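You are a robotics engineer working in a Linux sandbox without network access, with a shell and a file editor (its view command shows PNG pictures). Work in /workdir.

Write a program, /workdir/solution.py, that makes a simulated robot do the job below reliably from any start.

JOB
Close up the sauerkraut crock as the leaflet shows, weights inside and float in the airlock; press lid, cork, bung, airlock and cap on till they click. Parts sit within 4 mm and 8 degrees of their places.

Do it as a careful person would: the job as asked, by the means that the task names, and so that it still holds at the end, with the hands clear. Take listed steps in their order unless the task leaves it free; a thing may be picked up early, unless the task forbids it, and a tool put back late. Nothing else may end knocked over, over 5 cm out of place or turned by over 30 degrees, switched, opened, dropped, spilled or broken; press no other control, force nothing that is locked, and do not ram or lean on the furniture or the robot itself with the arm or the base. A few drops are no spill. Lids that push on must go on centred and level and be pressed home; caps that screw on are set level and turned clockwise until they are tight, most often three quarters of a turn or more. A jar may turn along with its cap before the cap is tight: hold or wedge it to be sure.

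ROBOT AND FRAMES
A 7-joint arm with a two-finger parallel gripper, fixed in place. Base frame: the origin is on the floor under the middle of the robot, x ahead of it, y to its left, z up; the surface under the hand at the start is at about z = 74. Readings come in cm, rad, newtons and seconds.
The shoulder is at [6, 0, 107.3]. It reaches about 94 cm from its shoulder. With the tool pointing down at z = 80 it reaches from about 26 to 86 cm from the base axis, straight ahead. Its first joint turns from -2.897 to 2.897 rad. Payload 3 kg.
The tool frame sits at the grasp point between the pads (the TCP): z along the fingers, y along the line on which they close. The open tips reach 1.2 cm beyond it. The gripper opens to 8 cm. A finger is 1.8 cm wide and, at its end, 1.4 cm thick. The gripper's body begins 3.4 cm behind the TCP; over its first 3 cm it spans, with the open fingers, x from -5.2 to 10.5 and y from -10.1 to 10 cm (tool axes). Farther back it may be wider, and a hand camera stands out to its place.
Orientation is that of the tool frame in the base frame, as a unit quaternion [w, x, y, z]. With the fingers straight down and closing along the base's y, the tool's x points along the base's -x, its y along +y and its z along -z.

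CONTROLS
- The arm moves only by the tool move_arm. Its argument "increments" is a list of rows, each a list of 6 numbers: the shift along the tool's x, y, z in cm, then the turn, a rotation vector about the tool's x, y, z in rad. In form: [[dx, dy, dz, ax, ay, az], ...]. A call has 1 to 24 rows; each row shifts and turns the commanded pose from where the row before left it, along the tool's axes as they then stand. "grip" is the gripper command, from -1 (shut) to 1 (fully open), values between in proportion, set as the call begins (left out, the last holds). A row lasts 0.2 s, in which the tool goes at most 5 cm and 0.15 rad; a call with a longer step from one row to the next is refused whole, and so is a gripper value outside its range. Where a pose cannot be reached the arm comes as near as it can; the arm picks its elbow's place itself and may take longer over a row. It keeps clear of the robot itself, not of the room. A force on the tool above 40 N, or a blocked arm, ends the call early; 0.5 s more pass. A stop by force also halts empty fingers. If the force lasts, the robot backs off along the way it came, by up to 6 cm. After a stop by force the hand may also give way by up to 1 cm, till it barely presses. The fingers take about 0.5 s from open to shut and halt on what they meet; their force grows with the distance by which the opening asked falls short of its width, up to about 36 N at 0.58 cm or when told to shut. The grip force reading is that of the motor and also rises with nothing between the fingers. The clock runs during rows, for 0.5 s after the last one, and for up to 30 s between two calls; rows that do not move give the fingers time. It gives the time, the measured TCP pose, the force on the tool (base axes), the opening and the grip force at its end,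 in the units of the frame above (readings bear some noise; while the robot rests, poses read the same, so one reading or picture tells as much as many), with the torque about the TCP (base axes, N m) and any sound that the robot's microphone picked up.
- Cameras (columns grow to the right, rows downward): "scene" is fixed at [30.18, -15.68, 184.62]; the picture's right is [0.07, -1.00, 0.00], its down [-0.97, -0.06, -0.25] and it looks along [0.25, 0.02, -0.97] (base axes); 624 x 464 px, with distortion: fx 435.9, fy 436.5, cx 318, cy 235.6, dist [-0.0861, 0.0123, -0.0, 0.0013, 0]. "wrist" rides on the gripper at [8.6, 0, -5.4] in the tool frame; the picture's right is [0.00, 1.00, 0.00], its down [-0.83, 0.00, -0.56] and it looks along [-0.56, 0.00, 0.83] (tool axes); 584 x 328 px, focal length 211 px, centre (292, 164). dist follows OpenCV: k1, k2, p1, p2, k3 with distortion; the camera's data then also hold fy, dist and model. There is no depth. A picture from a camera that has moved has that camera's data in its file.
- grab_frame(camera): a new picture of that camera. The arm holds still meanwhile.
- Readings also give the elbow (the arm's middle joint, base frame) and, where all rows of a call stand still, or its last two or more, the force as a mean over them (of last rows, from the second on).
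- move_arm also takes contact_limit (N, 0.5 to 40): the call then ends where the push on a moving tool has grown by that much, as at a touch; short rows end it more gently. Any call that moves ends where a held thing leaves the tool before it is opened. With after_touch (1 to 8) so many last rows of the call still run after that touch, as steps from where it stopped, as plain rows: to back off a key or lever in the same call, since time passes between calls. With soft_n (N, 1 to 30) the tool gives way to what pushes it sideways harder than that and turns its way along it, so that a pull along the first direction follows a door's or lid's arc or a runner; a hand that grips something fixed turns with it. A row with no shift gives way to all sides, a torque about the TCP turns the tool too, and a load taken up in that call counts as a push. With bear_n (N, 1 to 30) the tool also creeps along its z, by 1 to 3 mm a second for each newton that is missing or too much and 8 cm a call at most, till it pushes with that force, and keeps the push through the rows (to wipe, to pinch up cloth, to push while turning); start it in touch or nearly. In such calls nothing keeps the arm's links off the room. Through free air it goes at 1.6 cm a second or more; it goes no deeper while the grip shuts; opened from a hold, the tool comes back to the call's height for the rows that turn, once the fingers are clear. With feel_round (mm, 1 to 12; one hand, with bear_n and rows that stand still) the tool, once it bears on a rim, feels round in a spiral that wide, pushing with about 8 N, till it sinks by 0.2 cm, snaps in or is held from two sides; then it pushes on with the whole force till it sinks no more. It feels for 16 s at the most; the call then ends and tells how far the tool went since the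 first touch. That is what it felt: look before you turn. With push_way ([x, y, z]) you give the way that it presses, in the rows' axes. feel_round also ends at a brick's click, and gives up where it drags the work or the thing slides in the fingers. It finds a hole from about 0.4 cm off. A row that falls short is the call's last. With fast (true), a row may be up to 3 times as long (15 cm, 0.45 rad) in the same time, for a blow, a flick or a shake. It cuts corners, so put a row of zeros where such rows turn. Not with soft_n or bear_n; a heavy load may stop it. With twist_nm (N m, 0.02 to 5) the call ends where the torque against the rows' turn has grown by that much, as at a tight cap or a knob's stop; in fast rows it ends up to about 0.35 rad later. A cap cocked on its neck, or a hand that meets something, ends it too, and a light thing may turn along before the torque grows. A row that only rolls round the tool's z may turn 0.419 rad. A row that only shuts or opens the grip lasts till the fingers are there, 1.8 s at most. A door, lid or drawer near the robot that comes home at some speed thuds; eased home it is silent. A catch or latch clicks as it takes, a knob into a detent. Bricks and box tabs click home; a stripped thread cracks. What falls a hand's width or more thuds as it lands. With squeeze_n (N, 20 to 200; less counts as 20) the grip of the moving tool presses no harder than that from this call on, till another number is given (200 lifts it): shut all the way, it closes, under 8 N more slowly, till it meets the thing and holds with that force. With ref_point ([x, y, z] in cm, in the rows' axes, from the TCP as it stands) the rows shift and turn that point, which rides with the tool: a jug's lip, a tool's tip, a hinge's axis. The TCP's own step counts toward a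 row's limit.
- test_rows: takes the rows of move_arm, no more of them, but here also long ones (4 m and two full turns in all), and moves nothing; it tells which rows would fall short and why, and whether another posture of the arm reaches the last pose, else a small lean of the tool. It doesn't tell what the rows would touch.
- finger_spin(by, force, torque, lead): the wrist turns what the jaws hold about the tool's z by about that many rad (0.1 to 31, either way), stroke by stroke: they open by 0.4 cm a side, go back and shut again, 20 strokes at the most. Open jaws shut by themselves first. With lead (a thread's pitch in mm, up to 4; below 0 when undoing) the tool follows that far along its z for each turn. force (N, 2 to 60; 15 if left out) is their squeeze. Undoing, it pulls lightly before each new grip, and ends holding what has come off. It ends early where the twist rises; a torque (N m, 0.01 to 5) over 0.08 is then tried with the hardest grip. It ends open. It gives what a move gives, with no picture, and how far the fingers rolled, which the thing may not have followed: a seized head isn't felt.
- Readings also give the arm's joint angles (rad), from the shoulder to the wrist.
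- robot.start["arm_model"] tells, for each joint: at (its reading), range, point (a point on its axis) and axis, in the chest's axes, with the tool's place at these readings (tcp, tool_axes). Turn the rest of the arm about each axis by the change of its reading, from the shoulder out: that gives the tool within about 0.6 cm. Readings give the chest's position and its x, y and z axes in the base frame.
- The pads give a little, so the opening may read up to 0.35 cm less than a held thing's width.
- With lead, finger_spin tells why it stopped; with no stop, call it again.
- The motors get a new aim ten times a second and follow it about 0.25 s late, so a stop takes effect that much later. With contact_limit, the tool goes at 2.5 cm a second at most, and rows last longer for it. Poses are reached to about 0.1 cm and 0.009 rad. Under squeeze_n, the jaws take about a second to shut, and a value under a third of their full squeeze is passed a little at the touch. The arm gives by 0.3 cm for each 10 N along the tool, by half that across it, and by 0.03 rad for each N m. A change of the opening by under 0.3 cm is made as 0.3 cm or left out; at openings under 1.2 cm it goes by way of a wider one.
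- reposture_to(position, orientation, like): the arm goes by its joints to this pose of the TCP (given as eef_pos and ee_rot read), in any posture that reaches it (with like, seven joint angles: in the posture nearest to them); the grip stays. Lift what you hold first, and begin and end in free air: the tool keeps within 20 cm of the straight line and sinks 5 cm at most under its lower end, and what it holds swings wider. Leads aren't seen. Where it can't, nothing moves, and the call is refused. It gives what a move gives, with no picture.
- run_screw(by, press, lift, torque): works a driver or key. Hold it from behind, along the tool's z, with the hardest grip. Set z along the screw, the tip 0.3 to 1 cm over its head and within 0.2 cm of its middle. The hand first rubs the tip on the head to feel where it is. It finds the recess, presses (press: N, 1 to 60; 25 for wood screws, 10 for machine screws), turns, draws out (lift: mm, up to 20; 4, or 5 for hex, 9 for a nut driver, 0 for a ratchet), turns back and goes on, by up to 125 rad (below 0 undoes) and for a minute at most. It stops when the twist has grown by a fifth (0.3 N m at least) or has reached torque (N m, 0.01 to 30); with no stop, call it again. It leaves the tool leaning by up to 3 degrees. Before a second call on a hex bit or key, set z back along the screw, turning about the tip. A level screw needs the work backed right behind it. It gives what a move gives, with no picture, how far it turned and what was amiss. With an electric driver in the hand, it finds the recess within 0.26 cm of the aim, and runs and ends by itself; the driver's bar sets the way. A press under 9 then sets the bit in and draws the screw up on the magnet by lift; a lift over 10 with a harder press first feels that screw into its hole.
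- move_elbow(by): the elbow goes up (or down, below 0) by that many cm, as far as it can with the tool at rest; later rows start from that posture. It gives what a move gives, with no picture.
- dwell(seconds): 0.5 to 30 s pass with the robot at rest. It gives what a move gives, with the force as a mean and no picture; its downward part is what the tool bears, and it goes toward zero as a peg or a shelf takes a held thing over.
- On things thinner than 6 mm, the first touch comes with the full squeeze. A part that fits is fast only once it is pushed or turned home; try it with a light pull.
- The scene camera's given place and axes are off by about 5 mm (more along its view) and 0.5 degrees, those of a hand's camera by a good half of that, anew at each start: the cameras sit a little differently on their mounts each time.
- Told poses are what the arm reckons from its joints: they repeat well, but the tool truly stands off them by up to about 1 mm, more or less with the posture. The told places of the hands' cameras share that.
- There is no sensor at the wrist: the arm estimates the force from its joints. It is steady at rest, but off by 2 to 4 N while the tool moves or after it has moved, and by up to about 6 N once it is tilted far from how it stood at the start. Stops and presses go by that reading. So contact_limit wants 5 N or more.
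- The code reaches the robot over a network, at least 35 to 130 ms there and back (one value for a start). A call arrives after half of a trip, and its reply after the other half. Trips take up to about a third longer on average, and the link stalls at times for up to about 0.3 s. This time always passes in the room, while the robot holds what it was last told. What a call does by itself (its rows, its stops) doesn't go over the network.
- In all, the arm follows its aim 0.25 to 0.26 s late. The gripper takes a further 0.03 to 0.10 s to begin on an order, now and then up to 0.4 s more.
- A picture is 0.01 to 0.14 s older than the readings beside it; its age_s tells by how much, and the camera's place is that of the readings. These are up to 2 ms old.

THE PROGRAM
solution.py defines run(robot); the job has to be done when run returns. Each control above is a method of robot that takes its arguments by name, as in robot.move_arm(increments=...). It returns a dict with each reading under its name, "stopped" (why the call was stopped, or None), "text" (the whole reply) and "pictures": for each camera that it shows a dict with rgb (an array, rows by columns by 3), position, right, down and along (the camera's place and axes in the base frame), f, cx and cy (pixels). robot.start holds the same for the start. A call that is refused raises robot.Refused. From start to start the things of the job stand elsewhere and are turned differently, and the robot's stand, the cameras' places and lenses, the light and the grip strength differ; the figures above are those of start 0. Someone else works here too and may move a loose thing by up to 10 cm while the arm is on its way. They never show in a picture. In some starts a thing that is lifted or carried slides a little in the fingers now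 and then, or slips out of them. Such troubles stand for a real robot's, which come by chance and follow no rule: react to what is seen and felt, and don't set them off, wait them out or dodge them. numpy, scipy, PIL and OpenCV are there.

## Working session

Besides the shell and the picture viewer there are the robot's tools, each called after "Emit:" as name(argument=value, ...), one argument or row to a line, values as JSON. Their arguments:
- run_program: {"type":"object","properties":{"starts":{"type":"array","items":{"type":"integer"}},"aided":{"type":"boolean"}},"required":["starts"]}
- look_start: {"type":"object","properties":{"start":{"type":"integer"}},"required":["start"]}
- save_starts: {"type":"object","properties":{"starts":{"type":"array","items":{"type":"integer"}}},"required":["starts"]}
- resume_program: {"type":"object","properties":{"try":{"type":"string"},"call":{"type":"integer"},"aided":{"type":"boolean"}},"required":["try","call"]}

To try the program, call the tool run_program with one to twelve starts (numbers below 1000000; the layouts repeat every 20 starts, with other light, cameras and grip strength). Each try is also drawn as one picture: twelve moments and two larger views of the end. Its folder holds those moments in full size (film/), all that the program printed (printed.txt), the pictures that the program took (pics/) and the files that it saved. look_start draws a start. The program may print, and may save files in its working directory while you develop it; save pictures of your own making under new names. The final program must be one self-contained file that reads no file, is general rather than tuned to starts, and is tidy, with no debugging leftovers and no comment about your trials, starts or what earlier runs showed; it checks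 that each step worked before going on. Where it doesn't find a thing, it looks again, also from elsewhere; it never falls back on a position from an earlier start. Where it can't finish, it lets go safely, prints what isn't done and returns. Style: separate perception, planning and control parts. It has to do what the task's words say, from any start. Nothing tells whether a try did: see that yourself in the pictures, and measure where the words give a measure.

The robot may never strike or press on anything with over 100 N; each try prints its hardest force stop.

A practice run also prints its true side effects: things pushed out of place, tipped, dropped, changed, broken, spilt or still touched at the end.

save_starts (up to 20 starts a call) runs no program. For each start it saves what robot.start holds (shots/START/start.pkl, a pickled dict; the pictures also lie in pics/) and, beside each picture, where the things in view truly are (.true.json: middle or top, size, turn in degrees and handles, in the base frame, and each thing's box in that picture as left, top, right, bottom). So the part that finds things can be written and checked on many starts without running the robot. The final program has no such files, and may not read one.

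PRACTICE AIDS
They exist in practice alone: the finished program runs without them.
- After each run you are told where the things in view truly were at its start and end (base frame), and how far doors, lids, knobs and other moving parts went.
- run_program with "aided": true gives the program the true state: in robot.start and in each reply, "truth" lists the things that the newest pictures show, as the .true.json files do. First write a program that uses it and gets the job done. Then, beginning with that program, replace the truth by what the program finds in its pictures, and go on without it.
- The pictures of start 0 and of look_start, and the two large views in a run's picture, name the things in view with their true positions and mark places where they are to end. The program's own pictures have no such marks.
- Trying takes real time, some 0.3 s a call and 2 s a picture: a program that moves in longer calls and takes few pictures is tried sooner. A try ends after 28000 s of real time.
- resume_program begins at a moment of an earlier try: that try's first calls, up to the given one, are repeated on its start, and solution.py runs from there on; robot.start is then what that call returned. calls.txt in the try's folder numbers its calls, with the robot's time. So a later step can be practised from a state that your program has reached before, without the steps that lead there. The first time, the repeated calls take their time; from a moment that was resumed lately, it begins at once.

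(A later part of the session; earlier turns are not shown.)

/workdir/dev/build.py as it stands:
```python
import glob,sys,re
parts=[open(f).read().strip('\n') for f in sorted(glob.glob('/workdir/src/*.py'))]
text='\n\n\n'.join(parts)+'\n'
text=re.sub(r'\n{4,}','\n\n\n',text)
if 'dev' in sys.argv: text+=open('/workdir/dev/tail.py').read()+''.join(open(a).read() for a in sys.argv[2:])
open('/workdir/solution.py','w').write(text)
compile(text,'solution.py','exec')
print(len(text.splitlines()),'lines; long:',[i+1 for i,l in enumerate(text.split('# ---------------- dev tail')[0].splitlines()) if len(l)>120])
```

```bash
cd /workdir; cat src/40_kin.py src/42_grasps.py src/47_hole.py src/50_arm.py
```

```text
# ======================================================================================
# Planning
# ======================================================================================


def turns(axis, angles):
    """Rotation matrices about one axis for many angles."""
    K = np.cross(np.eye(3), axis)
    return np.eye(3) + np.sin(angles)[:, None, None] * K + (1 - np.cos(angles))[:, None, None] * (K @ K)


class Kinematics:
    """Forward and inverse kinematics, for many postures at a time."""

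    def __init__(self, start):
        model = start["arm_model"]
        chest = pose(start["chest position"], np.array(start["chest axes"]).T)
        self.home = np.array(model["at"])
        self.low, self.high = np.array(model["range"]).T
        self.points = apply(chest, model["point"])
        self.axes = unit(np.array(model["axis"]) @ chest[:3, :3].T)
        self.tool = chest @ pose(model["tcp"], Rotation.from_matrix(np.array(model["tool_axes"]).T).as_matrix())
        self.shoulder = self.points[0]

    def forward(self, q):
        """Tool poses, and a point on and the direction of each joint's axis."""
        R, t = np.tile(np.eye(3), (len(q), 1, 1)), np.zeros((len(q), 3))
        points, axes = [], []
        for j in range(7):
            points.append(R @ self.points[j] + t)
            axes.append(R @ self.axes[j])
            R = R @ turns(self.axes[j], q[:, j] - self.home[j])
            t = points[-1] - R @ self.points[j]
        T = np.tile(np.eye(4), (len(q), 1, 1))
        T[:, :3, :3], T[:, :3, 3] = R, t
        return T @ self.tool, np.stack(points, 1), np.stack(axes, 1)

    def tool_at(self, posture):
        return self.forward(posture[None])[0][0]

    def balls(self, q):
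        """The middles of the balls of FOREARM and WRIST for each posture."""
        tools, points, axes = self.forward(q)
        forearm = points[:, 4, None] + FOREARM[:, :1] * axes[:, 4, None] + FOREARM[:, 1:2] * axes[:, 5, None]
        wrist = tools[:, None, :3, 3] + WRIST[:, :1] * tools[:, None, :3, 2] + WRIST[:, 1:2] * tools[:, None, :3, 1]
        return np.concatenate([forearm, wrist], axis=1)

    def seeds(self, poses):
        """Rough elbow-up postures for the poses."""
        wrist = poses[:, :3, 3] - 21 * poses[:, :3, 2] - self.shoulder
        q, out = np.zeros((len(poses), 7)), norm(wrist[:, :2], axis=1)
        q[:, 0] = np.arctan2(wrist[:, 1], wrist[:, 0])
        q[:, 1], q[:, 3] = np.interp(out, (30, 78), (-0.3, 1.1)), np.interp(out, (30, 78), (2.7, 0.9))
        straight, _, axes = self.forward(q)
        frame = np.stack([np.cross(axes[:, 5], axes[:, 4]), axes[:, 5], axes[:, 4]], axis=2)
        left = frame.transpose(0, 2, 1) @ poses[:, :3, :3] @ straight[:, :3, :3].transpose(0, 2, 1) @ frame
        q[:, 4] = np.arctan2(left[:, 1, 2], left[:, 0, 2] + 0.3)
        q[:, 5] = np.arccos(np.clip(left[:, 2, 2], -1, 1))
        middle = (self.low[6] + self.high[6]) / 2
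        both = np.arctan2(left[:, 1, 0] - left[:, 0, 1], left[:, 0, 0] + left[:, 1, 1])
        q[:, 6] = middle + wrap(both - q[:, 4] - middle)
        return np.clip(q, self.low + 0.1, self.high - 0.1)

    def inverse(self, poses, q=None, rounds=36):
        """Postures for the poses, with the elbow up and away from the limits, and their strain, which is
        infinite for those that don't arrive."""
        poses = np.asarray(poses)
        q = self.seeds(poses) if q is None else np.array(np.broadcast_to(q, (len(poses), 7)))
        for k in range(rounds + 1):
            T, points, axes = self.forward(q)
            turn = Rotation.from_matrix(poses[:, :3, :3] @ T[:, :3, :3].transpose(0, 2, 1)).as_rotvec()
            error = np.c_[(poses[:, :3, 3] - T[:, :3, 3]) / 30, turn]
            if k == rounds:
                return q, np.where(norm(error, axis=1) < 2e-3, self.strain(q), np.inf)
            J = np.concatenate([np.cross(axes, T[:, None, :3, 3] - points) / 30, axes], axis=2)
            solver = J @ np.linalg.inv(J.transpose(0, 2, 1) @ J + 2e-3 * np.eye(6))
            wish = np.maximum(self.low + 0.4 - q, 0) - np.maximum(q - self.high + 0.4, 0)
            wish[:, 2] -= 0.5 * q[:, 2]
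            wish *= 0.6 * (k < rounds - 12)
            step = wish + np.einsum("nij,nj->ni", solver, error - np.einsum("nij,ni->nj", J, wish))
            step *= np.minimum(1, 0.3 / (np.abs(step).max(axis=1, keepdims=True) + 1e-9))
            q = np.clip(q + step, self.low + 0.06, self.high - 0.06)

    def strain(self, q):
        """How awkward postures are: near a limit, with a straight elbow or wrist, or the elbow aside."""
        room = np.minimum(q - self.low, self.high - q)
        return (np.sum((np.maximum(0.45 - room, 0) / 0.3) ** 2, axis=-1)
                + (np.maximum(0.95 - q[..., 3], 0) / 0.25) ** 2 + 0.5 * q[..., 2] ** 2
                + (np.maximum(0.35 - np.abs(q[..., 5]), 0) / 0.25) ** 2)


# For each kind: its width between the pads, how far out from its axis they take it, and how high
# over its foot the fingertips end.
GRIPS = {"plate": (1.8, 0.0, 1.9), "weight": (1.2, 3.1, 1.72), "lid": (4.4, 0.0, 1.77), "cork": (2.0, 0.0, 1.2),
         "bung": (2.5, 0.0, 1.7), "airlock": (3.6, 0.0, 4.7), "float": (2.2, 0.0, 2.0), "cap": (4.3, 0.0, 0.14)}
SLACK = 0.9  # how much wider than a part the jaws open to let it go
SPINS = np.arange(-np.pi, np.pi, 15 * DEG)

# tool: the hand's pose; held: the part's pose in the shut hand; style: what grasps that are alike at
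# the crock have in common, or None for one that only serves to move the part on the table.
Grasp = collections.namedtuple("Grasp", "tool held width opening cost style")


def tip_reach(R, opening, way):
    """How far the fingertips of a hand with the axes R reach from the TCP along that way."""
    return (hand_corners(opening)[[0, 3]] @ R.T @ way).max()


def grasp_at(thing, point, R, width, spare, cost, style, short=0.0):
    """The grasp at a point and with axes in the thing's frame, drawn back across the closing line by short,
    or till the fingertips clear the table; None if the pads would then hold too little."""
    tool, opening = thing.pose @ pose(point, R), min(width + spare, 8.0)
    back = unit(Z - tool[:3, 1] * tool[2, 1])
    rise = max((TABLE + 0.12 + tip_reach(tool[:3, :3], opening, -Z) - tool[2, 3]) / back[2], short)
    if rise and tip_reach(tool[:3, :3], opening, -back) - rise < 0.5:
        return None
    tool = shifted(tool, rise * back)
    return Grasp(tool, inv(tool) @ thing.pose, width, opening, cost, style)


def askew(thing, point, angle):
    """The thing as jaws leave it that close at that angle to it round a point of its frame."""
    return thing.moved(displacement(np.r_[0, 0, 0, angle * Z], np.eye(3), apply(thing.pose, point)))


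def upright_grasp(thing, spin, pitch):
    """Round the axis, with the fingers well away from the lid's small collar."""
    width, _, tip = GRIPS[thing.kind]
    R, is_lid = tool_axes(spin, pitch), thing.kind == "lid"
    if is_lid and abs(np.sin(spin)) > 0.6:
        return None
    return grasp_at(thing, (tip + tip_reach(R, 0.0, -Z)) * Z, R, width, 2.0, (pitch / 0.4) ** 2, (pitch, spin * is_lid))


def rib_grasp(thing, spin, pitch, skew):
    """Across a weight's rib; along it or askew only to move the weight on the table."""
    width, out, tip = GRIPS["weight"]
    R, across = tool_axes(spin, pitch), abs(np.sin(spin)) > 0.5
    point = (0, out if across else out + 0.2, tip + tip_reach(R, 0.0, -Z))
    return grasp_at(askew(thing, point, skew), point, R, width if across else 3.2, 2.0 + 2 * abs(skew),
                    (pitch / 0.4) ** 2 + 8 * abs(skew) + (not across), (pitch, spin) if across and not skew else None)


def side_grasp(thing, lean, flip, roll, skew, share, short):
    """Across a lying part at that share of its length, or, with no share, in the grip in which it is
    fitted, best with flip, which has the camera over it. The fingers lean from its axis by lean and stop
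    short of it by short."""
    width, _, tip = GRIPS[thing.kind]
    R = rot(roll * Z) @ tool_axes(0, lean) @ rot(flip * Z)
    if not share and (lean > 1.3 or skew or short):
        return None
    point = (share * thing.shape.height or tip + tip_reach(R, 0.0, -Z)) * Z
    by_stem = thing.kind == "airlock" and point[2] < 3
    if by_stem and (lean < 1.3 or abs(skew) > 0.45):
        return None
    is_awkward = by_stem or not (share or flip)
    cost = 4 * abs(roll) + 8 * abs(skew) + 0.3 * abs(lean - np.pi / 2) + 2 * short + 3 * is_awkward
    return grasp_at(askew(thing, point, skew), point, R, 0.9 if by_stem else width,
                    (1.2 if roll else 2.0) + 2.5 * abs(skew), cost, None if share else (lean, flip), short)


def end_grasp(thing, side, pitch, skew):
    """End to end on a lying part."""
    turned = askew(thing, thing.shape.middle, skew)
    R = turned.pose[:3, :3].T @ tool_axes(heading(turned.pose[:3, 2]) + side * np.pi / 2, pitch)
    return grasp_at(turned, thing.shape.middle, R, thing.shape.height, 2.0,
                    2 + (pitch / 0.6) ** 2 + 8 * abs(skew), None)


def corner_grasp(thing, side, pitch, slant):
    """From corner to corner on the lying airlock's cup, since the pads slide off its sloping end."""
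    R = thing.pose[:3, :3].T @ tool_axes(heading(thing.pose[:3, 2]) + side * np.pi / 2 + slant, pitch)
    return grasp_at(thing, 5.5 * Z, R, 6.0, 2.0, 2 + (pitch / 0.6) ** 2, None)


def turning_grasp(thing, spin, flip):
    """On a part that stands on its head, as far aslant as the table allows, and with room for the
    fingertips once it is laid on its side."""
    width, _, tip = GRIPS[thing.kind]
    R = tool_axes(0, (149 if flip else 131) * DEG) @ rot(flip * Z)
    aside = max(tip_reach(R, 0.0, X) + 0.2 - width / 2, 0.5)
    return grasp_at(thing.turned(spin), (-aside, 0, tip), R, width, 2.0, 0.0, None)


def grasps(thing, thorough):
    """The grasps to be tried on a thing: the plain ones, or many more."""
    pitches = np.arange(-48, 49, 4 if thorough else 12) * DEG
    skews = np.arange(-3, 4) / 3 if thorough else np.zeros(1)
    if thing.lies:
        is_airlock = thing.kind == "airlock"
        shares = (0, 0.48, 0.65) + (0.16,) * is_airlock if thorough else (0, 0.6)
        leans, shorts = np.arange(50, 131, 10) * DEG, (0, 0.6) if thorough else [0]
        sorts = {side_grasp: (leans, (0, np.pi), (0, -0.27, 0.27), 0.6 * skews, shares, shorts)}
        if is_airlock:
            sorts[corner_grasp] = ((-1, 1), pitches, (-0.63, 0.63))
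        else:
            sorts[end_grasp] = ((-1, 1), pitches, 0.3 * skews)
    elif thing.is_upturned:
        sorts = {turning_grasp: (SPINS, (0, np.pi))}
    elif thing.kind == "weight":
        sorts = {rib_grasp: (SPINS[::6], pitches, 0.45 * skews)}
    else:
        sorts = {upright_grasp: (SPINS, pitches)}
    options = (sort(thing, *choice) for sort, choices in sorts.items() for choice in itertools.product(*choices))
    return [grasp for grasp in options if grasp]



# How each kind meets its rim: how far off the middle it still slides in, and how wide the bevels are.
# The cork gives way in the pads, so that its bevel can't be felt.
FUNNELS = {"plate": (0.3, 0.2), "weight": (0.4, 0.2), "lid": (0.1, 0.2), "cork": (0.2, 0.0), "bung": (0.1, 0.25),
           "airlock": (0.05, 0.25), "float": (0.4, 0.2), "cap": (0.1, 0.2)}


class Hole:
    """Where a hole lies, judged by the heights at which a part has touched down round it. Places count
    from where the part was expected to come to rest."""

    PLACES = grid((0.9, 0.03), (0.9, 0.03), (0, 1))
    AIM_ERROR, TOUCH_ERROR, RIM_ERROR = 0.15, 0.04, 0.2

    def __init__(self, play, bevel, rim):
        self.play, self.bevel, self.expected_rim, self.rim = play, bevel, rim, rim
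        self.touches = []

    def note_touch(self, place):
        """Takes in a touch; tells whether it lies deep enough to be inside."""
        self.touches.append(place)
        self.rim = max(self.rim, place[2])
        return place[2] < max(self.expected_rim - 0.43, self.rim - 0.48, 0.2)

    def likeliest(self):
        misfit = np.sum(self.PLACES ** 2, axis=1) / self.AIM_ERROR ** 2
        if self.touches:
            touches, trust = np.array(self.touches), (self.TOUCH_ERROR / self.RIM_ERROR) ** 2
            off = norm(self.PLACES[:, None, :2] - touches[:, :2], axis=2) - self.play
            rims = touches[:, 2] + np.clip(self.bevel - off, 0, self.bevel)
            rim = (rims.sum(axis=1) + trust * self.expected_rim) / (len(touches) + trust)
            scatter = np.sum((rims - rim[:, None]) ** 2, axis=1) + trust * (rim - self.expected_rim) ** 2
            misfit += scatter / self.TOUCH_ERROR ** 2 + 8 * np.sum(off < 0, axis=1)
        return self.PLACES[misfit.argmin()]
# ======================================================================================
# Control
# ======================================================================================


class Setback(Exception):
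    """A step went wrong and is to be tried anew."""


class Impasse(Exception):
    """The job can't be finished."""


def tool_pose(reading):
    return pose(reading["eef_pos"], Rotation.from_quat(np.roll(reading["ee_rot"], -1)).as_matrix())


class Arm:
    """The arm, its gripper and its camera."""

    STILL = [0.0] * 6

    def __init__(self, robot):
        self.robot, self.lost_below, self.has_clicked, self.has_pressed = robot, 0.0, False, False
        self.note(robot.start)
        self.camera = Camera(robot.start["pictures"]["wrist"], self.tool)

    @property
    def holds(self):
        return self.lost_below > 0

    def note(self, reply):
        """Takes in a reply's readings; tells whether the call was stopped."""
        self.tool, self.posture = tool_pose(reply), np.array(reply["joint angles"])
        self.opening = reply["gripper_width"]
        self.has_clicked |= any(line.startswith("heard") and ("snap" in line or "click" in line)
                                for line in reply["text"].splitlines())
        if self.holds and (self.opening < self.lost_below or "left the tool" in str(reply["stopped"])):
            self.lost_below = 0.0
            raise Setback("it slipped out of the fingers")
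        return bool(reply["stopped"])

    def move(self, goal, step=2.5, **options):
        """Goes straight to a pose, by step cm a row; tells whether it got there unhindered."""
        distance, angle = apart(self.tool, goal)
        left = int(max(distance / step, angle / 0.1)) + 1
        while left:
            poses = [between(self.tool, goal, k / left) for k in range(min(left, 24) + 1)]
            steps = [inv(a) @ b for a, b in zip(poses, poses[1:])]
            rows = [[float(v) for v in (*each[:3, 3], *rotvec(each[:3, :3]))] for each in steps]
            if self.note(self.robot.move_arm(increments=rows, **options)):
                return False
            left -= len(rows)
        return True

    def shift(self, by, step=2.5, **options):
        return self.move(shifted(self.tool, by), step, **options)

    def swing(self, tool, posture):
        """Goes by the joints to a pose in free air; tells whether it got there unhindered."""
        orientation = np.roll(Rotation.from_matrix(tool[:3, :3]).as_quat(), 1)
        try:
            return not self.note(self.robot.reposture_to(
                position=tool[:3, 3].tolist(), orientation=orientation.tolist(), like=posture.tolist()))
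        except self.robot.Refused:
            return self.move(tool)

    def set_jaws(self, width, **options):
        self.note(self.robot.move_arm(increments=[self.STILL], grip=float(np.clip(width / 4 - 1, -1, 1)), **options))

    def open(self, width):
        self.lost_below = 0.0
        self.set_jaws(width)

    def grasp(self, gently=False):
        """Shuts the jaws on a part. A gentle grip stays just under the part's width, since jaws that go
        on closing shoot a small tapered part away once it slips."""
        self.lost_below = 0.0
        self.set_jaws(0.0, squeeze_n=20 if gently else 200)
        width, asked = self.opening, 0.0
        if gently and width > 1.5:
            asked = width - 0.3
            self.set_jaws(asked)
        self.lost_below = asked + 0.3 * (width - asked) + 0.01

    def touch_down(self, depth):
        """Lowers the hand gently by at most depth; tells whether it met something. The force reading
        drifts, so a touch counts only if the next push gets no further."""
        goal, height = shifted(self.tool, -depth * Z), np.inf
        while not self.move(goal, 0.15, contact_limit=7):
            if height - self.tool[2, 3] < 0.15:
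                return True
            height = self.tool[2, 3]
        return False

    def press(self, force):
        """Bears straight down with that force."""
        down, self.has_pressed = (self.tool[:3, :3].T @ -Z).tolist(), True
        self.note(self.robot.move_arm(increments=[self.STILL] * 10, bear_n=force, push_way=down))

    def back_off(self):
        """Lifts the hand off a part. A press leaves the commanded pose too low; one long row makes up for it."""
        self.shift(4 * Z, 4.5 if self.has_pressed else 0.8)
        self.has_pressed = False

    def look(self):
        self.note(self.robot.dwell(seconds=0.5))
        rgb = self.robot.grab_frame(camera="wrist")["pictures"]["wrist"]["rgb"]
        return View(self.camera, self.tool, self.opening, rgb)
```

```bash
cd /workdir; cat src/45_plan.py
```

```text
CARRYING_HEIGHT = 7.0
BERTH = 15.0  # how far from the crock's axis a load is kept while it is lower than the crock's top
STROKE = 4.0


def box_distances(boxes, points):
    """Signed distance from each box to the nearest of the points."""
    if not len(points):
        return np.full(len(boxes), 9.0)
    out = np.abs(points[None] - boxes.mean(axis=1)[:, None]) - (boxes[:, 1] - boxes[:, 0])[:, None] / 2
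    return (norm(np.maximum(out, 0), axis=2) + np.minimum(out.max(axis=2), 0)).min(axis=1)


def headroom(tool, load):
    """How high over the table the lowest point of the hand or its load is."""
    points = hand_corners(6.0).reshape(-1, 3)
    return apply(tool, points if load is None else np.vstack([points, load.points]))[:, 2].min() - TABLE


class Room:
    """The free space round some things. Past the table's edge there may be a wall."""

    def __init__(self, things, table, shoulder):
        self.tree = cKDTree(np.vstack([np.zeros((1, 3))] + [thing.points for thing in things]))
        self.table, self.shoulder = table, shoulder

    def gaps(self, tool, opening):
        """The gaps from the fingers to the things, and from the hand's body to the things or the table."""
        near = self.tree.data[self.tree.query_ball_point(apply(tool, (0, 0, -7)), 16)]
        gaps = box_distances(hand_boxes(opening), apply(inv(tool), near))
        lowest = apply(tool, hand_corners(opening)[FINGER_BOXES:])[..., 2].min()
        return gaps[:FINGER_BOXES].min(), min(gaps[FINGER_BOXES:].min(), lowest - TABLE)

    def arm_gap(self, balls):
        """The gap from the forearm and the wrist to the things, the table and what lies past its edge."""
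        free = np.minimum(self.tree.query(balls, distance_upper_bound=20)[0], balls[:, 2] - TABLE)
        inside = np.maximum(depth_within(self.table, balls) + 3, 56 - norm((balls - self.shoulder)[:, :2], axis=1))
        return (np.minimum(free, inside) - BALL_RADII).min()

    def load_gap(self, tool, load):
        return self.tree.query(apply(tool, load.points[::5]))[0].min()


def crowding(gap, least, ample):
    """The cost of a gap: none if it is ample, infinite under the least."""
    return np.inf if gap < least else 2.5 * (max(ample - gap, 0) / (ample - least)) ** 2


def travel(a, b):
    return 0.12 * np.abs(a - b).sum(axis=-1)


def in_steps(stops, step):
    """Postures from the first stop to the last, no joint turning more than step at a time."""
    counts = [int(np.abs(b - a).max() / step) + 2 for a, b in zip(stops, stops[1:])]
    return np.vstack(stops[:1] + [np.linspace(a, b, count)[1:] for a, b, count in zip(stops, stops[1:], counts)])


# The hand comes in at high in that posture and goes on by hover to goal.
Way = collections.namedtuple("Way", "cost posture high hover goal")
Pick = collections.namedtuple("Pick", "cost grasp way")


class Planner:
    """Chooses grasps, ways and viewpoints for the scene as it is known."""

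    def __init__(self, kinematics, camera, scene):
        self.kin, self.camera, self.scene = kinematics, camera, scene

    def room(self, *without):
        return Room(self.scene.others(*without), self.scene.table, self.kin.shoulder)

    def drawn_in(self, tool, reach=74.0):
        """The pose shifted level toward the shoulder till its wrist is within that reach."""
        wrist = apply(tool, -21 * Z) - self.kin.shoulder
        out = norm(wrist[:2])
        return shifted(tool, -level(heading(wrist)) * max(out - np.sqrt(max(reach ** 2 - wrist[2] ** 2, 0)), 0))

    def raised(self, tool, load=None):
        """The pose lifted till the hand and its load would pass over the crock."""
        crock = self.scene.things["crock"].shape if "crock" in self.scene.things else SHAPES["crock"]
        return self.drawn_in(shifted(tool, max(crock.height + 3.5 - headroom(tool, load), 2.0) * Z))

    def carrying(self, tool, opening):
        """The pose from which the load is carried off: low, so that it can't fall far, if there is room."""
        low = self.drawn_in(shifted(tool, max(CARRYING_HEIGHT - headroom(tool, self.scene.load), 0) * Z))
        _, costs = self.free_poses([low, between(tool, low, 0.5)], opening, 1.8)
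        return low if np.isfinite(costs).all() else self.raised(tool, self.scene.load)

    def ways(self, goals, hovers, openings, room, load=None):
        """For each goal the way there; its cost is infinite where it is blocked or out of reach."""
        highs = [self.raised(hover, load) for hover in hovers]
        costs, q = np.zeros(len(goals)), self.kin.seeds(np.array(goals))
        for poses, share in ((goals, 1.0), (hovers, 0.5), (highs, 0.2)):
            for i in np.flatnonzero(np.isfinite(costs)):
                fingers, body = room.gaps(poses[i], openings[i])
                costs[i] += share * (crowding(fingers, 0.05, 0.3 if load else 1.2) + crowding(body, 0.4, 2.0))
            left = np.flatnonzero(np.isfinite(costs))
            if len(left):
                q[left], strain = self.kin.inverse([poses[i] for i in left], q[left])
                crowded = [crowding(room.arm_gap(balls), 0.0, 4.0) for balls in self.kin.balls(q[left])]
                costs[left] += share * (strain + crowded)
        return [Way(*each) for each in zip(costs, q, highs, hovers, goals)]

    def picks(self, name, thing, posture):
        """The grasps that the hand can get to, the best first. It comes in along its fingers, where
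        the camera shows the part, or else straight down."""
        picks, room = [], self.room(name)
        least = min(room.load_gap(np.eye(4), thing) - 0.1, 0.5)
        for thorough, from_above in ((False, False), (True, False), (True, True)):
            options = [grasp for grasp in grasps(thing, thorough)
                       if room.load_gap(grasp.tool, Thing(thing.kind, grasp.held)) > least]
            goals = [grasp.tool for grasp in options]
            hovers = [shifted(goal, 5 * Z) if from_above else goal @ pose(-6 * Z) for goal in goals]
            ways = self.ways(goals, hovers, [grasp.opening for grasp in options], room) if options else []
            picks += [Pick(grasp.cost + way.cost + from_above + travel(way.posture, posture), grasp, way)
                      for grasp, way in zip(options, ways) if np.isfinite(way.cost)]
            if any(pick.cost < 4 for pick in picks):
                break
        return sorted(picks, key=lambda pick: pick.cost)

    def set_downs(self, name, load, places, opening, height):
        """The ways to bring a load, given in the hand's frame, down from that height to each place."""
        goals = [place @ inv(load.pose) for place in places]
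        hovers = [shifted(goal, height * Z) for goal in goals]
        return self.ways(goals, hovers, [opening] * len(goals), self.room(name), load)

    def fitting(self, name, load, width, posture):
        """The best way to fit the load in the crock, and how far it is then turned on its seat. The leaflet has
        the lid's small collar over the seam between the weights; the cork is easier to fit on the near side."""
        crock = self.scene.things["crock"]
        spins = [0.0] if name == "second weight" else SPINS
        places = [shifted(self.scene.seat(name, spin), FALLS.get(name, 0.0) * Z) for spin in spins]
        ways = self.set_downs(name, load, places, width + SLACK, entry_depth(name) + 1.0)
        costs = np.array([way.cost + travel(way.posture, posture) for way in ways])
        outward = np.array(places)[:, :3, 0] @ level(heading(crock.middle - self.kin.shoulder))
        if name == "first weight":
            opposite = [shifted(way.goal, 2 * (crock.middle - way.goal[:3, 3]) * [1, 1, 0]) for way in ways]
            costs += self.kin.inverse(opposite)[1] + 3 * np.maximum(0.5 - np.abs(outward), 0)
        if name == "lid":
            costs += 3 * np.maximum(outward + 0.3, 0) + 20 * (np.abs(np.sin(spins)) > 0.1)
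        best = costs.argmin()
        return ways[best]._replace(cost=costs[best]), spins[best]

    def direct_pick(self, name, picks):
        """The pick from which the part is best fitted at once, with the cost of both; or None."""
        best, tried = None, set()
        for pick in picks:
            if pick.grasp.style is None or pick.grasp.style in tried or (best and pick.cost >= best.cost):
                continue
            tried.add(pick.grasp.style)
            load = Thing(kind_of(name), pick.grasp.held)
            cost = pick.cost + self.fitting(name, load, pick.grasp.width, pick.way.posture)[0].cost
            if cost < (best.cost if best else np.inf):
                best = pick._replace(cost=cost)
        return best

    def free_spots(self, name, near):
        """Places on the table within easy reach and far from other things and from its edge, the best first."""
        spots = np.array([self.kin.shoulder * [1, 1, 0] + out * level(azimuth) + TABLE * Z
                          for out in (42, 48, 54, 60, 66) for azimuth in np.arange(-60, 100, 6) * DEG])
        from_edge = depth_within(self.scene.table, spots)
        free = np.minimum(self.room(name).tree.query(spots)[0], from_edge)
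        from_crock = norm((spots - self.scene.things["crock"].middle)[:, :2], axis=1)
        costs = (np.maximum(14 - free, 0) / 3 + np.maximum(28 - from_crock, 0) / 4 + np.maximum(28 - from_edge, 0) / 10
                 + np.abs(norm((spots - self.kin.shoulder)[:, :2], axis=1) - 54) / 12 + norm(spots - near, axis=1) / 60)
        return [spots[i] for i in np.argsort(costs) if free[i] > SHAPES[kind_of(name)].reach + 3]

    def lay_downs(self, name, load, taken, opening, posture):
        """Good ways to lay a load on a free spot as it was taken, or on its side if it stood on its head;
        each with the part as it will lie."""
        for spot in self.free_spots(name, taken.middle)[:8:2]:
            there = taken.moved(pose(spot - taken.middle)).at_rest(TABLE)
            if there.is_upturned:
                short_of_level = (4 if there.kind == "cap" else 12) * DEG
                there = Thing(there.kind, pose(spot) @ LYING[there.kind]).turned(short_of_level, Y)
                there = there.moved(pose((TABLE - there.points[:, 2].min()) * Z))
            places = [there.turned(spin) for spin in SPINS]
            ways = self.set_downs(name, load, [place.pose for place in places], opening, 2.0)
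            facing = np.array([place.pose[:3, 2] @ unit((spot - self.kin.shoulder) * [1, 1, 0]) for place in places])
            costs = [way.cost + travel(way.posture, posture) for way in ways] + 1.5 * facing
            yield from ((ways[i], places[i]) for i in np.argsort(costs)[:2] if np.isfinite(costs[i]))

    def parking(self, name, picks):
        """A pick and a way to lay the part down where it can be taken as it is fitted; or None."""
        for pick in picks[:12:3]:
            load = Thing(kind_of(name), pick.grasp.held)
            for way, place in self.lay_downs(name, load, load.moved(pick.grasp.tool), pick.grasp.opening,
                                             pick.way.posture):
                if self.direct_pick(name, self.picks(name, place.at_rest(TABLE), way.posture)):
                    return pick, way
        return None

    def stroke(self, name, posture):
        """For a part that lies crosswise near the end of the arm's reach: the best way to set the shut
        fingertips on or past its crest, and the pose to draw them to so that it rolls nearer. Else None."""
        part = self.scene.things[name]
        across, outward = unit(np.cross(Z, part.pose[:3, 2])), (part.middle - self.kin.shoulder) * [1, 1, 0]
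        if not part.lies or norm(outward) < 76 or abs(across @ unit(outward)) < 0.5:
            return None
        across *= np.sign(across @ outward)
        strokes, gains, radius = [], [], GRIPS[part.kind][0] / 2
        for past, share, yaw, pitch, flip in itertools.product(
                np.arange(-1, 4) * 0.2 * radius, (0.45, 0.6), heading(outward) + np.array([-0.3, 0, 0.3]),
                np.arange(24, 46, 3) * DEG, (0, np.pi)):
            crest = apply(part.pose, share * part.shape.height * Z) + radius * Z
            edge = crest + past * across - (0.3 + 0.4 * max(past, 0)) * Z
            strokes.append([pose(edge - pull * across, tool_axes(yaw, pitch - 0.03 * pull))
                            @ pose(-FINGERTIP_EDGE, rot(flip * Z)) for pull in (0, STROKE)])
            gains.append(past + min(abs(np.sin(yaw - heading(across))), 0.4))
        starts, ends = (self.ways(tools, [shifted(tool, 2 * Z) for tool in tools], [0.0] * len(tools), self.room(name))
                        for tools in zip(*strokes))
        costs = [start.cost + end.cost + travel(start.posture, posture) - 3 * gain
                 for start, end, gain in zip(starts, ends, gains)]
        best = np.argmin(costs)
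        return (starts[best], ends[best].goal) if np.isfinite(costs[best]) else None

    def gets_harder(self, name, posture):
        """Whether a part will be hard to get at once the parts before it are on the crock, and is no harder now."""
        def best(planner):
            return min([pick.cost for pick in planner.picks(name, self.scene.things[name], posture)] + [np.inf])

        later = best(Planner(self.kin, self.camera, self.scene.foreseen(name)))
        return later > 6 and best(self) <= later + 0.5

    def thumb_press(self, name, opening, posture):
        """The best way to set the fingertips on a part's top from above."""
        part, room = self.scene.things[name], self.room("crock", name)
        top = apply(part.pose, part.shape.height * Z)
        goals = [pose(top + tip_reach(R, 0.0, -Z) * Z, R) for R in map(tool_axes, SPINS[::2])]
        ways = self.ways(goals, [shifted(goal, 1.5 * Z) for goal in goals], [opening] * len(goals), room)
        return min(ways, key=lambda way: way.cost + travel(way.posture, posture))

    def transit_gap(self, room, tool, balls, opening):
        """The least gap round the arm, the hand and its load in free air. Within the berth it counts as narrow."""
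        load = self.scene.load
        gaps = [*room.gaps(tool, opening), room.arm_gap(balls), headroom(tool, load) / 2]
        if load:
            crock = self.scene.things["crock"]
            beside = norm((apply(tool, load.middle) - crock.middle)[:2]) - load.shape.reach - BERTH
            gaps += [room.load_gap(tool, load), max(beside, headroom(tool, load) - crock.shape.height, 1.5)]
        return min(gaps)

    def free_poses(self, tools, opening, gap):
        """Postures for poses in free air, and their cost, which is infinite with less than that gap."""
        room, (q, costs) = self.room(), self.kin.inverse(tools)
        for i, balls in enumerate(self.kin.balls(q)):
            if np.isfinite(costs[i]):
                costs[i] += crowding(self.transit_gap(room, tools[i], balls, opening), gap, 2 * gap)
        return q, costs

    def viewpoint(self, name, thing, distance, opening, posture, used=()):
        """A posture that shows a thing well, steeply from above and from no side used before; or None."""
        azimuth, mount = heading(thing.middle - self.kin.shoulder), self.camera.mount
        rays = [(side, -0.15, 1) for side in ((0, -0.85, 0.85) if self.scene.load else (0,))]
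        tools = []
        for ray, yaw, pitch in itertools.product(rays, np.arange(-3, 5) * 0.6, (-0.7, -0.45, -0.2, 0.05, 0.3)):
            R = tool_axes(azimuth + yaw, pitch)
            tools.append(pose(thing.middle - R @ apply(mount, distance * unit(ray)), R))
        q, costs = self.free_poses(tools, opening, 2.5)
        for i in np.flatnonzero(np.isfinite(costs)):
            sight = Sight(self.camera, tools[i], opening)
            back = sight.eye - thing.middle
            costs[i] += (travel(q[i], posture) + 2 * angle_between(back, Z) ** 2
                         + 8 * (1 - sight.share_shown(thing, self.scene.in_the_way(name, tools[i])))
                         + sum(12 * max(0.5 - angle_between(back, eye - thing.middle), 0) for eye in used))
        return q[costs.argmin()] if np.isfinite(costs.min()) else None

    def station(self, out, azimuth, height, pitch, opening):
        """The posture that holds the camera at that place round the shoulder, or None if it isn't safe."""
        R = tool_axes(azimuth, pitch)
        eye = self.kin.shoulder * [1, 1, 0] + out * level(azimuth) + (TABLE + height) * Z
        q, costs = self.free_poses([pose(eye - R @ self.camera.mount[:3, 3], R)], opening, 2.0)
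        return q[0] if np.isfinite(costs[0]) else None

    def spare_gap(self, room, postures, opening):
        """By how much the gaps along a route exceed 3 cm, or near its ends the gaps that it has there."""
        tools = self.kin.forward(postures)[0]
        gaps = np.array([self.transit_gap(room, *each, opening) for each in zip(tools, self.kin.balls(postures))])
        from_ends = norm(tools[:, None, :3, 3] - tools[[0, -1], :3, 3], axis=2)
        return (gaps - np.minimum((gaps[[0, -1]] - 0.3 + 0.1 * from_ends).min(axis=1), 3.0)).min()

    def lowest(self, posture, place, opening):
        """The posture that holds the load over a place as low as there is room, turned as in the given one."""
        room, load, tool = self.room(), self.scene.load, self.kin.tool_at(posture)
        tool = shifted(tool, (place - apply(tool, load.middle)) * [1, 1, 0] - headroom(tool, load) * Z)
        tools = [shifted(tool, (CARRYING_HEIGHT + more) * Z) for more in range(1, 23, 3)]
        q, strains = self.kin.inverse(tools, posture)
        free = (each for each, tool, balls, strain in zip(q, tools, self.kin.balls(q), strains)
                if np.isfinite(strain) and self.transit_gap(room, tool, balls, opening) > 3.8)
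        return next(free, posture)

    def low_stops(self, start, end, opening):
        """Stops that keep the load low, so that it can't fall far; bound for the crock, it rises at the berth."""
        load, crock = self.scene.load, self.scene.things["crock"].middle
        first, last = (apply(self.kin.tool_at(posture), load.middle) for posture in (start, end))
        berth = BERTH + load.shape.reach + 4.5
        is_bound = norm((last - crock)[:2]) < BERTH
        gate = crock + berth * level(heading(first - crock)) if is_bound else last
        count = int(max(np.abs(end - start).max() / 0.6, norm((gate - first)[:2]) / 15)) + 1
        stops = [self.lowest(start + share * (end - start), first + share * (gate - first), opening)
                 for share in np.arange(1, count + 1) / count]
        if not is_bound:
            return stops[:-1]
        tool = self.kin.tool_at(stops[-1])
        return stops + list(self.kin.inverse([shifted(tool, (last - apply(tool, load.middle)) * Z)], stops[-1])[0])

    def detours(self, start, end, opening):
        """The stops to be tried between two postures: on low with a low load, else none, else up and drawn in."""
        if self.scene.load and headroom(self.kin.tool_at(start), self.scene.load) < CARRYING_HEIGHT + 4:
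            yield self.low_stops(start, end, opening)
        yield []
        for shares, rise, reach in (((0.5,), 8, 66), ((0.1, 0.9), 8, 60), ((0,), 18, 70), ((0, 0.5, 1), 16, 50)):
            stops = start + np.outer(shares, end - start)
            tools = [self.drawn_in(shifted(tool, rise * Z), reach) for tool in self.kin.forward(stops)[0]]
            yield list(self.kin.inverse(tools, stops)[0])

    def route(self, start, end, opening):
        """Postures in short steps from start to end, by the first detour that is free or else the freest."""
        room, tried = self.room(), []
        for stops in self.detours(start, end, opening):
            stops = [start] + stops + [end]
            tried.append((self.spare_gap(room, in_steps(stops, 0.04), opening), in_steps(stops, 0.9)[1:]))
            if tried[-1][0] > 0:
                break
        return max(tried, key=lambda each: each[0])[1]
```

```bash
cd /workdir; cat src/60_job.py
```

```text
# ======================================================================================
# The job
# ======================================================================================

ATTEMPTS = 10
TOUCHES, CORK_TOUCHES = 12, 4
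PRESS_FORCE = 30

# Camera stations round the shoulder: distance, azimuth in degrees, height over the table, pitch.
FIRST_ROUND = ([(46, azimuth, 39, -0.45) for azimuth in (40, 62, 84)]
               + [(63, azimuth, 39, -0.2) for azimuth in range(88, -50, -19)]
               + [(46, azimuth, 39, -0.45) for azimuth in (-38, -12, 14)])
SECOND_ROUND = ([(36, azimuth, 34, -0.55) for azimuth in range(-45, 100, 24)]
                + [(54, azimuth, 30, -0.45) for azimuth in range(92, -55, -18)]
                + [(70, azimuth, 36, -0.1) for azimuth in range(-40, 95, 15)])


class Job:
    """The leaflet's steps, each checked before the next begins."""

    def __init__(self, robot):
        self.arm, self.kin = Arm(robot), Kinematics(robot.start)
        self.scene = Scene(self.kin.shoulder)
        self.planner = Planner(self.kin, self.arm.camera, self.scene)
        self.scene.things["scene camera"] = Thing("camera", pose(robot.start["pictures"]["scene"]["position"]))
        rgb = robot.start["pictures"]["wrist"]["rgb"]
        self.first_view = View(self.arm.camera, self.arm.tool, self.arm.opening, rgb)
        self.part = self.taken = None

    # ---- getting about and looking

    def go_to(self, posture):
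        for q in self.planner.route(self.arm.posture, posture, self.arm.opening):
            if not self.arm.swing(self.kin.tool_at(q), q):
                raise Setback("the arm met something on its way")

    def rise(self):
        """Lifts the hand to where it passes over the things."""
        self.arm.move(self.planner.raised(self.arm.tool, self.scene.load))

    def tour(self, stations, views):
        """Adds a view from each station that lies safely over the table as far as it is known."""
        for out, azimuth, height, pitch in stations:
            posture = self.planner.station(out, azimuth * DEG, height, pitch, self.arm.opening)
            if posture is not None:
                self.go_to(posture)
                views.append(self.arm.look())
                self.scene.map_table(views)
        return views

    def survey(self):
        """Calibrates the camera, and finds the table and the things on it."""
        self.scene.map_table([self.first_view])
        self.arm.open(1.5)
        views = self.tour(FIRST_ROUND, [self.first_view])
        calibrate(self.arm.camera, views)
        self.scene.search(SEARCH_ORDER, views)
        missing = [name for name in SEARCH_ORDER if name not in self.scene.things]
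        if missing:
            self.scene.search(missing, self.tour(SECOND_ROUND, views))

    def views_of(self, name, thing, distances):
        """Looks at a thing from one side after another, and yields the views so far."""
        views = []
        for distance in distances:
            postures = (self.planner.viewpoint(name, thing, distance + farther, self.arm.opening, self.arm.posture,
                                               [view.eye for view in views]) for farther in (0, 8, 16))
            posture = next((each for each in postures if each is not None), None)
            if posture is not None:
                self.go_to(posture)
                views.append(self.arm.look())
                yield views

    def watch_crock(self):
        for views in self.views_of("crock", self.scene.things["crock"], (20, 30, 34, 38)):
            if self.scene.locate("crock", views[-1:]) or (len(views) > 1 and self.scene.trace_crock(views[-1:])):
                return
        raise Setback("the crock is not to be seen")

    def seek(self, name, last_seen):
        """Finds a part again: round where it was last seen, then all over the table."""
        self.scene.things.pop(name, None)
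        views = []
        for views in self.views_of(name, last_seen, (32, 32, 32) if last_seen else ()):
            self.scene.search([name], views, last_seen.middle)
            if name in self.scene.things:
                return
        for stations in (FIRST_ROUND, SECOND_ROUND):
            self.rise()
            self.scene.search([name], self.tour(stations, views))
            if name in self.scene.things:
                return
        raise Impasse(f"the {name} is nowhere to be seen")

    def watch(self, name):
        """A close view that bears out a part's pose, and those of the things round it."""
        doubted = []
        for _ in range(5):
            if name not in self.scene.things:
                self.seek(name, None)
            thing = self.scene.things[name]
            for views in self.views_of(name, thing, (24, 20)):
                if self.scene.locate(name, views[-1:]):
                    self.check_neighbours(name, views[-1])
                    return views[-1]
            if any(norm(thing.middle - earlier.middle) < 2 for earlier in doubted):
                self.scene.mirages.append(thing)
            doubted.append(thing)
            self.seek(name, thing)
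        raise Setback("it is not where it seemed to be")

    def check_neighbours(self, name, view):
        """Follows the things beside a part that are no longer where they were."""
        for other, thing in list(self.scene.things.items()):
            near = norm((thing.middle - self.scene.things[name].middle)[:2]) < 28
            if (other in SEARCH_ORDER and other != name and near
                    and view.share_shown(thing, self.scene.others(other)) > 0.8
                    and support(thing, [view], self.scene.others(other)) < 0.5 * FAIR_SUPPORT[thing.kind]):
                if other == "crock":
                    self.scene.trace_crock([view])
                elif not self.scene.locate(other, [view]):
                    self.scene.search([other], [view], thing.middle)

    # ---- taking parts

    def take(self, name, pick, view):
        """Grasps and lifts a part that the view has shown."""
        arm, scene, planned = self.arm, self.scene, self.scene.things[name]
        arm.open(pick.grasp.opening)
        self.go_to(pick.way.posture)
        if not arm.move(pick.way.hover, 1.5):
            raise Setback("the hand met something over it")
        close = arm.look()
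        if close.share_shown(planned, scene.others(name)) > 0.3 and not scene.locate(name, [view, close], 0.5):
            raise Setback("it has moved")
        correction = scene.things[name].pose @ inv(planned.pose)
        if angle_between(scene.things[name].pose[:3, 2], planned.pose[:3, 2]) > 0.3:
            raise Setback("it lies the other way round")
        goal = correction @ pick.way.goal
        arm.move(between(goal, correction @ pick.way.hover, 0.12), 0.5, contact_limit=8)
        arm.move(goal, 0.15, contact_limit=8)
        if apart(arm.tool, goal)[0] > 0.6:
            arm.move(correction @ pick.way.hover, 1.0)
            raise Setback("the fingers could not get to it")
        arm.grasp(gently=name in SMALL)
        if not -0.7 < arm.opening - pick.grasp.width < (0.5 if pick.grasp.style else 2.5):
            arm.open(pick.grasp.opening)
            arm.move(correction @ pick.way.hover, 1.0)
            raise Setback("the fingers missed it")
        held = inv(arm.tool) @ goal @ pick.grasp.held
        scene.load = Thing(kind_of(name), shifted(held, (pick.grasp.held[1, 3] - held[1, 3]) * Y))
        self.taken = scene.things.pop(name)
        arm.shift(1.5 * Z, 0.4)
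        arm.move(shifted(pick.way.hover, max(arm.tool[2, 3] - pick.way.hover[2, 3], 0) * Z), 1.0)
        arm.move(self.planner.carrying(arm.tool, arm.opening), 1.0)

    def let_go(self, name, opening):
        """Opens the jaws and draws them up and off the part."""
        self.scene.things[name], self.scene.load = self.scene.load.moved(self.arm.tool), None
        self.arm.open(opening)
        self.arm.back_off()
        self.rise()

    def lay_down(self, name, way, opening):
        self.go_to(self.planner.lowest(way.posture, apply(way.hover, self.scene.load.middle), self.arm.opening))
        self.arm.move(way.hover, 1.5)
        self.arm.touch_down(2.3)
        self.let_go(name, opening)
        self.scene.things[name] = self.scene.things[name].at_rest(TABLE)

    def park(self, name, view, picks):
        """Moves a part to a free spot within easy reach."""
        plan = self.planner.parking(name, picks)
        if plan is None:
            raise Setback("the hand can't get at it")
        pick, way = plan
        self.take(name, pick, view)
        self.lay_down(name, way, pick.grasp.opening)

    def roll(self, name, way, end):
        """Rolls a lying part a little way with the fingertips."""
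        self.arm.open(0.0)
        self.go_to(way.posture)
        self.arm.move(way.hover, 1.0)
        self.arm.move(way.goal, 0.15, contact_limit=12)
        self.arm.move(end, 0.25, contact_limit=20)
        self.arm.back_off()
        self.rise()
        self.scene.things[name] = self.scene.things[name].moved(pose((end - way.goal)[:3, 3] / 2))

    def size_up(self, name):
        """A close view of a part and the picks for it. One that is hard to reach is first rolled nearer."""
        for rolled in range(6):
            view = self.watch(name)
            picks = self.planner.picks(name, self.scene.things[name], self.arm.posture)
            is_in_reach = picks and picks[0].cost < 5 + rolled
            stroke = None if is_in_reach else self.planner.stroke(name, self.arm.posture)
            if stroke is None:
                return view, picks
            self.roll(name, *stroke)
        raise Setback("it doesn't roll nearer")

    def fetch(self, name):
        """Takes a part in a grip in which it can be fitted, by way of a better spot if need be."""
        for parked in range(3):
            view, picks = self.size_up(name)
            direct = self.planner.direct_pick(name, picks)
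            if direct and (parked or direct.cost < picks[0].cost + 5):
                return self.take(name, direct, view)
            self.park(name, view, picks)
        raise Setback("it can't be gripped as it has to be fitted")

    # ---- fitting parts

    def look_at_load(self):
        view = self.arm.look()
        if not self.scene.follow_load(view):
            raise Setback("it has turned in the fingers")
        return view

    def line_up(self, name):
        """Brings the part in the hand to just over its rim; tells how it is turned on its seat."""
        arm, scene = self.arm, self.scene
        for _ in range(3):
            self.look_at_load()
            way, spin = self.planner.fitting(name, scene.load, arm.opening, arm.posture)
            if not np.isfinite(way.cost):
                raise Setback("the hand can't bring it to its place in this grip")
            sight = Sight(arm.camera, way.hover, arm.opening)
            blind = len(seen_edges(scene.things["crock"], sight, [scene.load.moved(way.hover)])[0]) < 80
            if blind:
                self.watch_crock()
            self.go_to(way.posture)
            for height in (entry_depth(name) + 2.5, entry_depth(name) + 0.8):
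                arm.move(self.hand_over_seat(name, spin, height), 1.0)
                view = self.look_at_load()
                if not blind and not scene.locate("crock", [view], 0.4):
                    self.rise()
                    self.watch_crock()
                    break
            else:
                return spin
        raise Setback("the crock doesn't stay put")

    def hand_over_seat(self, name, spin, height):
        return shifted(self.scene.seat(name, spin), (FALLS.get(name, 0.0) + height) * Z) @ inv(self.scene.load.pose)

    def height_left(self, name):
        """How far the part in the hand still has to go down."""
        foot = self.scene.load.moved(self.arm.tool).pose
        return foot[2, 3] - self.scene.seat(name)[2, 3] - FALLS.get(name, 0.0)

    def feel_for_hole(self, name, spin):
        """Lowers the part in the hand gently, at one spot after another, till it goes in; tells whether it did."""
        arm, seat = self.arm, self.hand_over_seat(name, spin, 0.0)
        hole = Hole(*FUNNELS[kind_of(name)], entry_depth(name))
        if name in CLICKS:
            arm.grasp()
        for _ in range(CORK_TOUCHES if name == "cork" else TOUCHES):
            aim = shifted(seat, hole.likeliest())
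            arm.move(shifted(aim, (hole.rim + 0.25) * Z), 0.2)
            arm.move(shifted(aim, max(hole.rim - 1.5, 0.0 if name in FALLS else -0.5) * Z), 0.08, contact_limit=6)
            if hole.note_touch(arm.tool[:3, 3] - seat[:3, 3]) or arm.has_clicked:
                return True
            arm.shift((hole.rim + 0.25 - hole.touches[-1][2]) * Z, 0.3)
        return False

    def send_home(self, name):
        """Takes a part that has entered its hole the rest of the way; tells whether it may be let go.
        The cork turns over in the pads when it is pushed, so the fingertips press it afterwards."""
        if name in CLICKS:
            if name != "cork":
                self.arm.press(PRESS_FORCE)
            return True
        self.arm.touch_down(self.height_left(name) + (0.0 if name in FALLS else 0.6))
        return self.height_left(name) < 0.9

    def insert(self, name):
        """Puts the part in the hand in its place. Each miss turns the cork a little, so it is soon taken anew."""
        for _ in range(1 if name == "cork" else 3):
            if self.feel_for_hole(name, self.line_up(name)) and self.send_home(name):
                return
            self.arm.shift((entry_depth(name) + 1 - self.height_left(name)) * Z, 0.5)
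            self.rise()
            self.watch_crock()
        raise Setback("it doesn't go in")

    def thumb_press(self, name):
        """Presses a part that sits loose in its place with the fingertips."""
        opening = {"lid": 2.0, "airlock": 1.6}.get(name, 0.0)
        way = self.planner.thumb_press(name, opening, self.arm.posture)
        if np.isfinite(way.cost):
            self.arm.open(opening)
            self.go_to(way.posture)
            self.arm.move(way.hover, 1.0)
            if self.arm.touch_down(2.5):
                self.arm.press(PRESS_FORCE)
            self.arm.back_off()
            self.rise()

    def inspect(self, name, has_fallen=False):
        """Looks at a part that was let go or has fallen over its place, and finds it again if it isn't there."""
        scene, seen = self.scene, False
        for views in self.views_of(name, scene.things[name], (18, 22)):
            if name != "lid":
                scene.locate("crock", views)
            seen = scene.locate_on_seat(name, views)
            if name == "float" or (seen and has_fallen and name not in CLICKS):
                seen = stands_out(scene.things[name], views[-1], scene.others(name), scene.things["crock"])
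            if seen and scene.is_placed(name, 1.0, 1 + (name in FALLS)):
                return
        if not seen and not self.arm.has_clicked:
            self.seek(name, scene.things[name].at_rest(TABLE))

    def secure(self, name):
        """Whether a part is in its place, and has clicked if it should; presses on it if need be."""
        self.inspect(name)
        if name not in CLICKS:
            return self.scene.is_placed(name, 0.7, 1 + (name in FALLS))
        for _ in range(2):
            if not self.arm.has_clicked and self.scene.is_placed(name, 1.0, 3):
                self.thumb_press(name)
                self.inspect(name)
        return self.arm.has_clicked

    def fit(self, name):
        """One step of the leaflet."""
        for again in range(3):
            if again or not self.scene.is_placed(name, 1.0):
                self.fetch(name)
                self.insert(name)
                self.let_go(name, self.arm.opening + SLACK)
                self.scene.things[name] = self.scene.things[name].moved(pose(-FALLS.get(name, 0.0) * Z))
            if self.secure(name):
                self.arm.has_clicked = False
                return self.scene.note_fitted(name)
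            print(f"The {name} doesn't sit right.")
        raise Setback("it won't sit in its place")

    def clear_way(self, name):
        self.park(name, *self.size_up(name))

    # ---- setbacks

    def recover(self, name):
        """Lays down what the hand still holds, or finds what has fallen from it."""
        arm, scene = self.arm, self.scene
        if scene.load and arm.holds:
            self.rise()
            for way, _ in self.planner.lay_downs(name, scene.load, self.taken, arm.opening + SLACK, arm.posture):
                return self.lay_down(name, way, arm.opening + SLACK)
            raise Impasse(f"there is no room to lay the {name} down")
        if scene.load:
            fallen = scene.things[name] = scene.load.moved(arm.tool)
            scene.load = None
            self.rise()
            if norm((fallen.middle - scene.things["crock"].middle)[:2]) < 8:
                scene.things[name] = Thing(fallen.kind, scene.nearest_seat(name))
                self.inspect(name, has_fallen=True)
            else:
                self.seek(name, fallen.at_rest(TABLE))
        self.rise()

    def persist(self, step, name):
        """Does a step with a part, anew after each setback; tells whether it was done."""
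        self.part = name
        for again in range(ATTEMPTS):
            try:
                if again:
                    self.recover(name)
                step(name)
                return True
            except Setback as setback:
                print(f"The {name}: {setback}.")
        return False

    def give_up(self):
        """Leaves the hand empty and clear of things."""
        with contextlib.suppress(Setback, Impasse):
            self.recover(self.part)
        with contextlib.suppress(Setback):
            if self.scene.load:
                self.arm.touch_down(self.arm.tool[2, 3] - TABLE)
                self.let_go(self.part, self.arm.opening + SLACK)

    def run(self):
        names = list(SEATS)
        try:
            self.survey()
            for index, name in enumerate(names):
                for later in names[index + 1:] if name in CLICKS else ():
                    if later in self.scene.things and self.planner.gets_harder(later, self.arm.posture):
                        self.persist(self.clear_way, later)
                if not self.persist(self.fit, name):
                    raise Impasse(f"the {name} could not be fitted")
            print("The crock is closed.")
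        except (Setback, Impasse) as reason:
            self.give_up()
            print(f"Stopped: {reason}. Not fitted: {', '.join(names[len(self.scene.fitted):])}.")


def run(robot):
    Job(robot).run()
```

```bash
cd /workdir; python dev/build.py; tail -5 solution.py; grep -n "truth\|open(" solution.py | grep -v "arm.open\|def open" ; grep -n "#" solution.py | grep -v "====" | wc -l
```

```text
2136 lines; long: []
            print(f"Stopped: {reason}. Not fitted: {', '.join(names[len(self.scene.fitted):])}.")


def run(robot):
    Job(robot).run()
34
```

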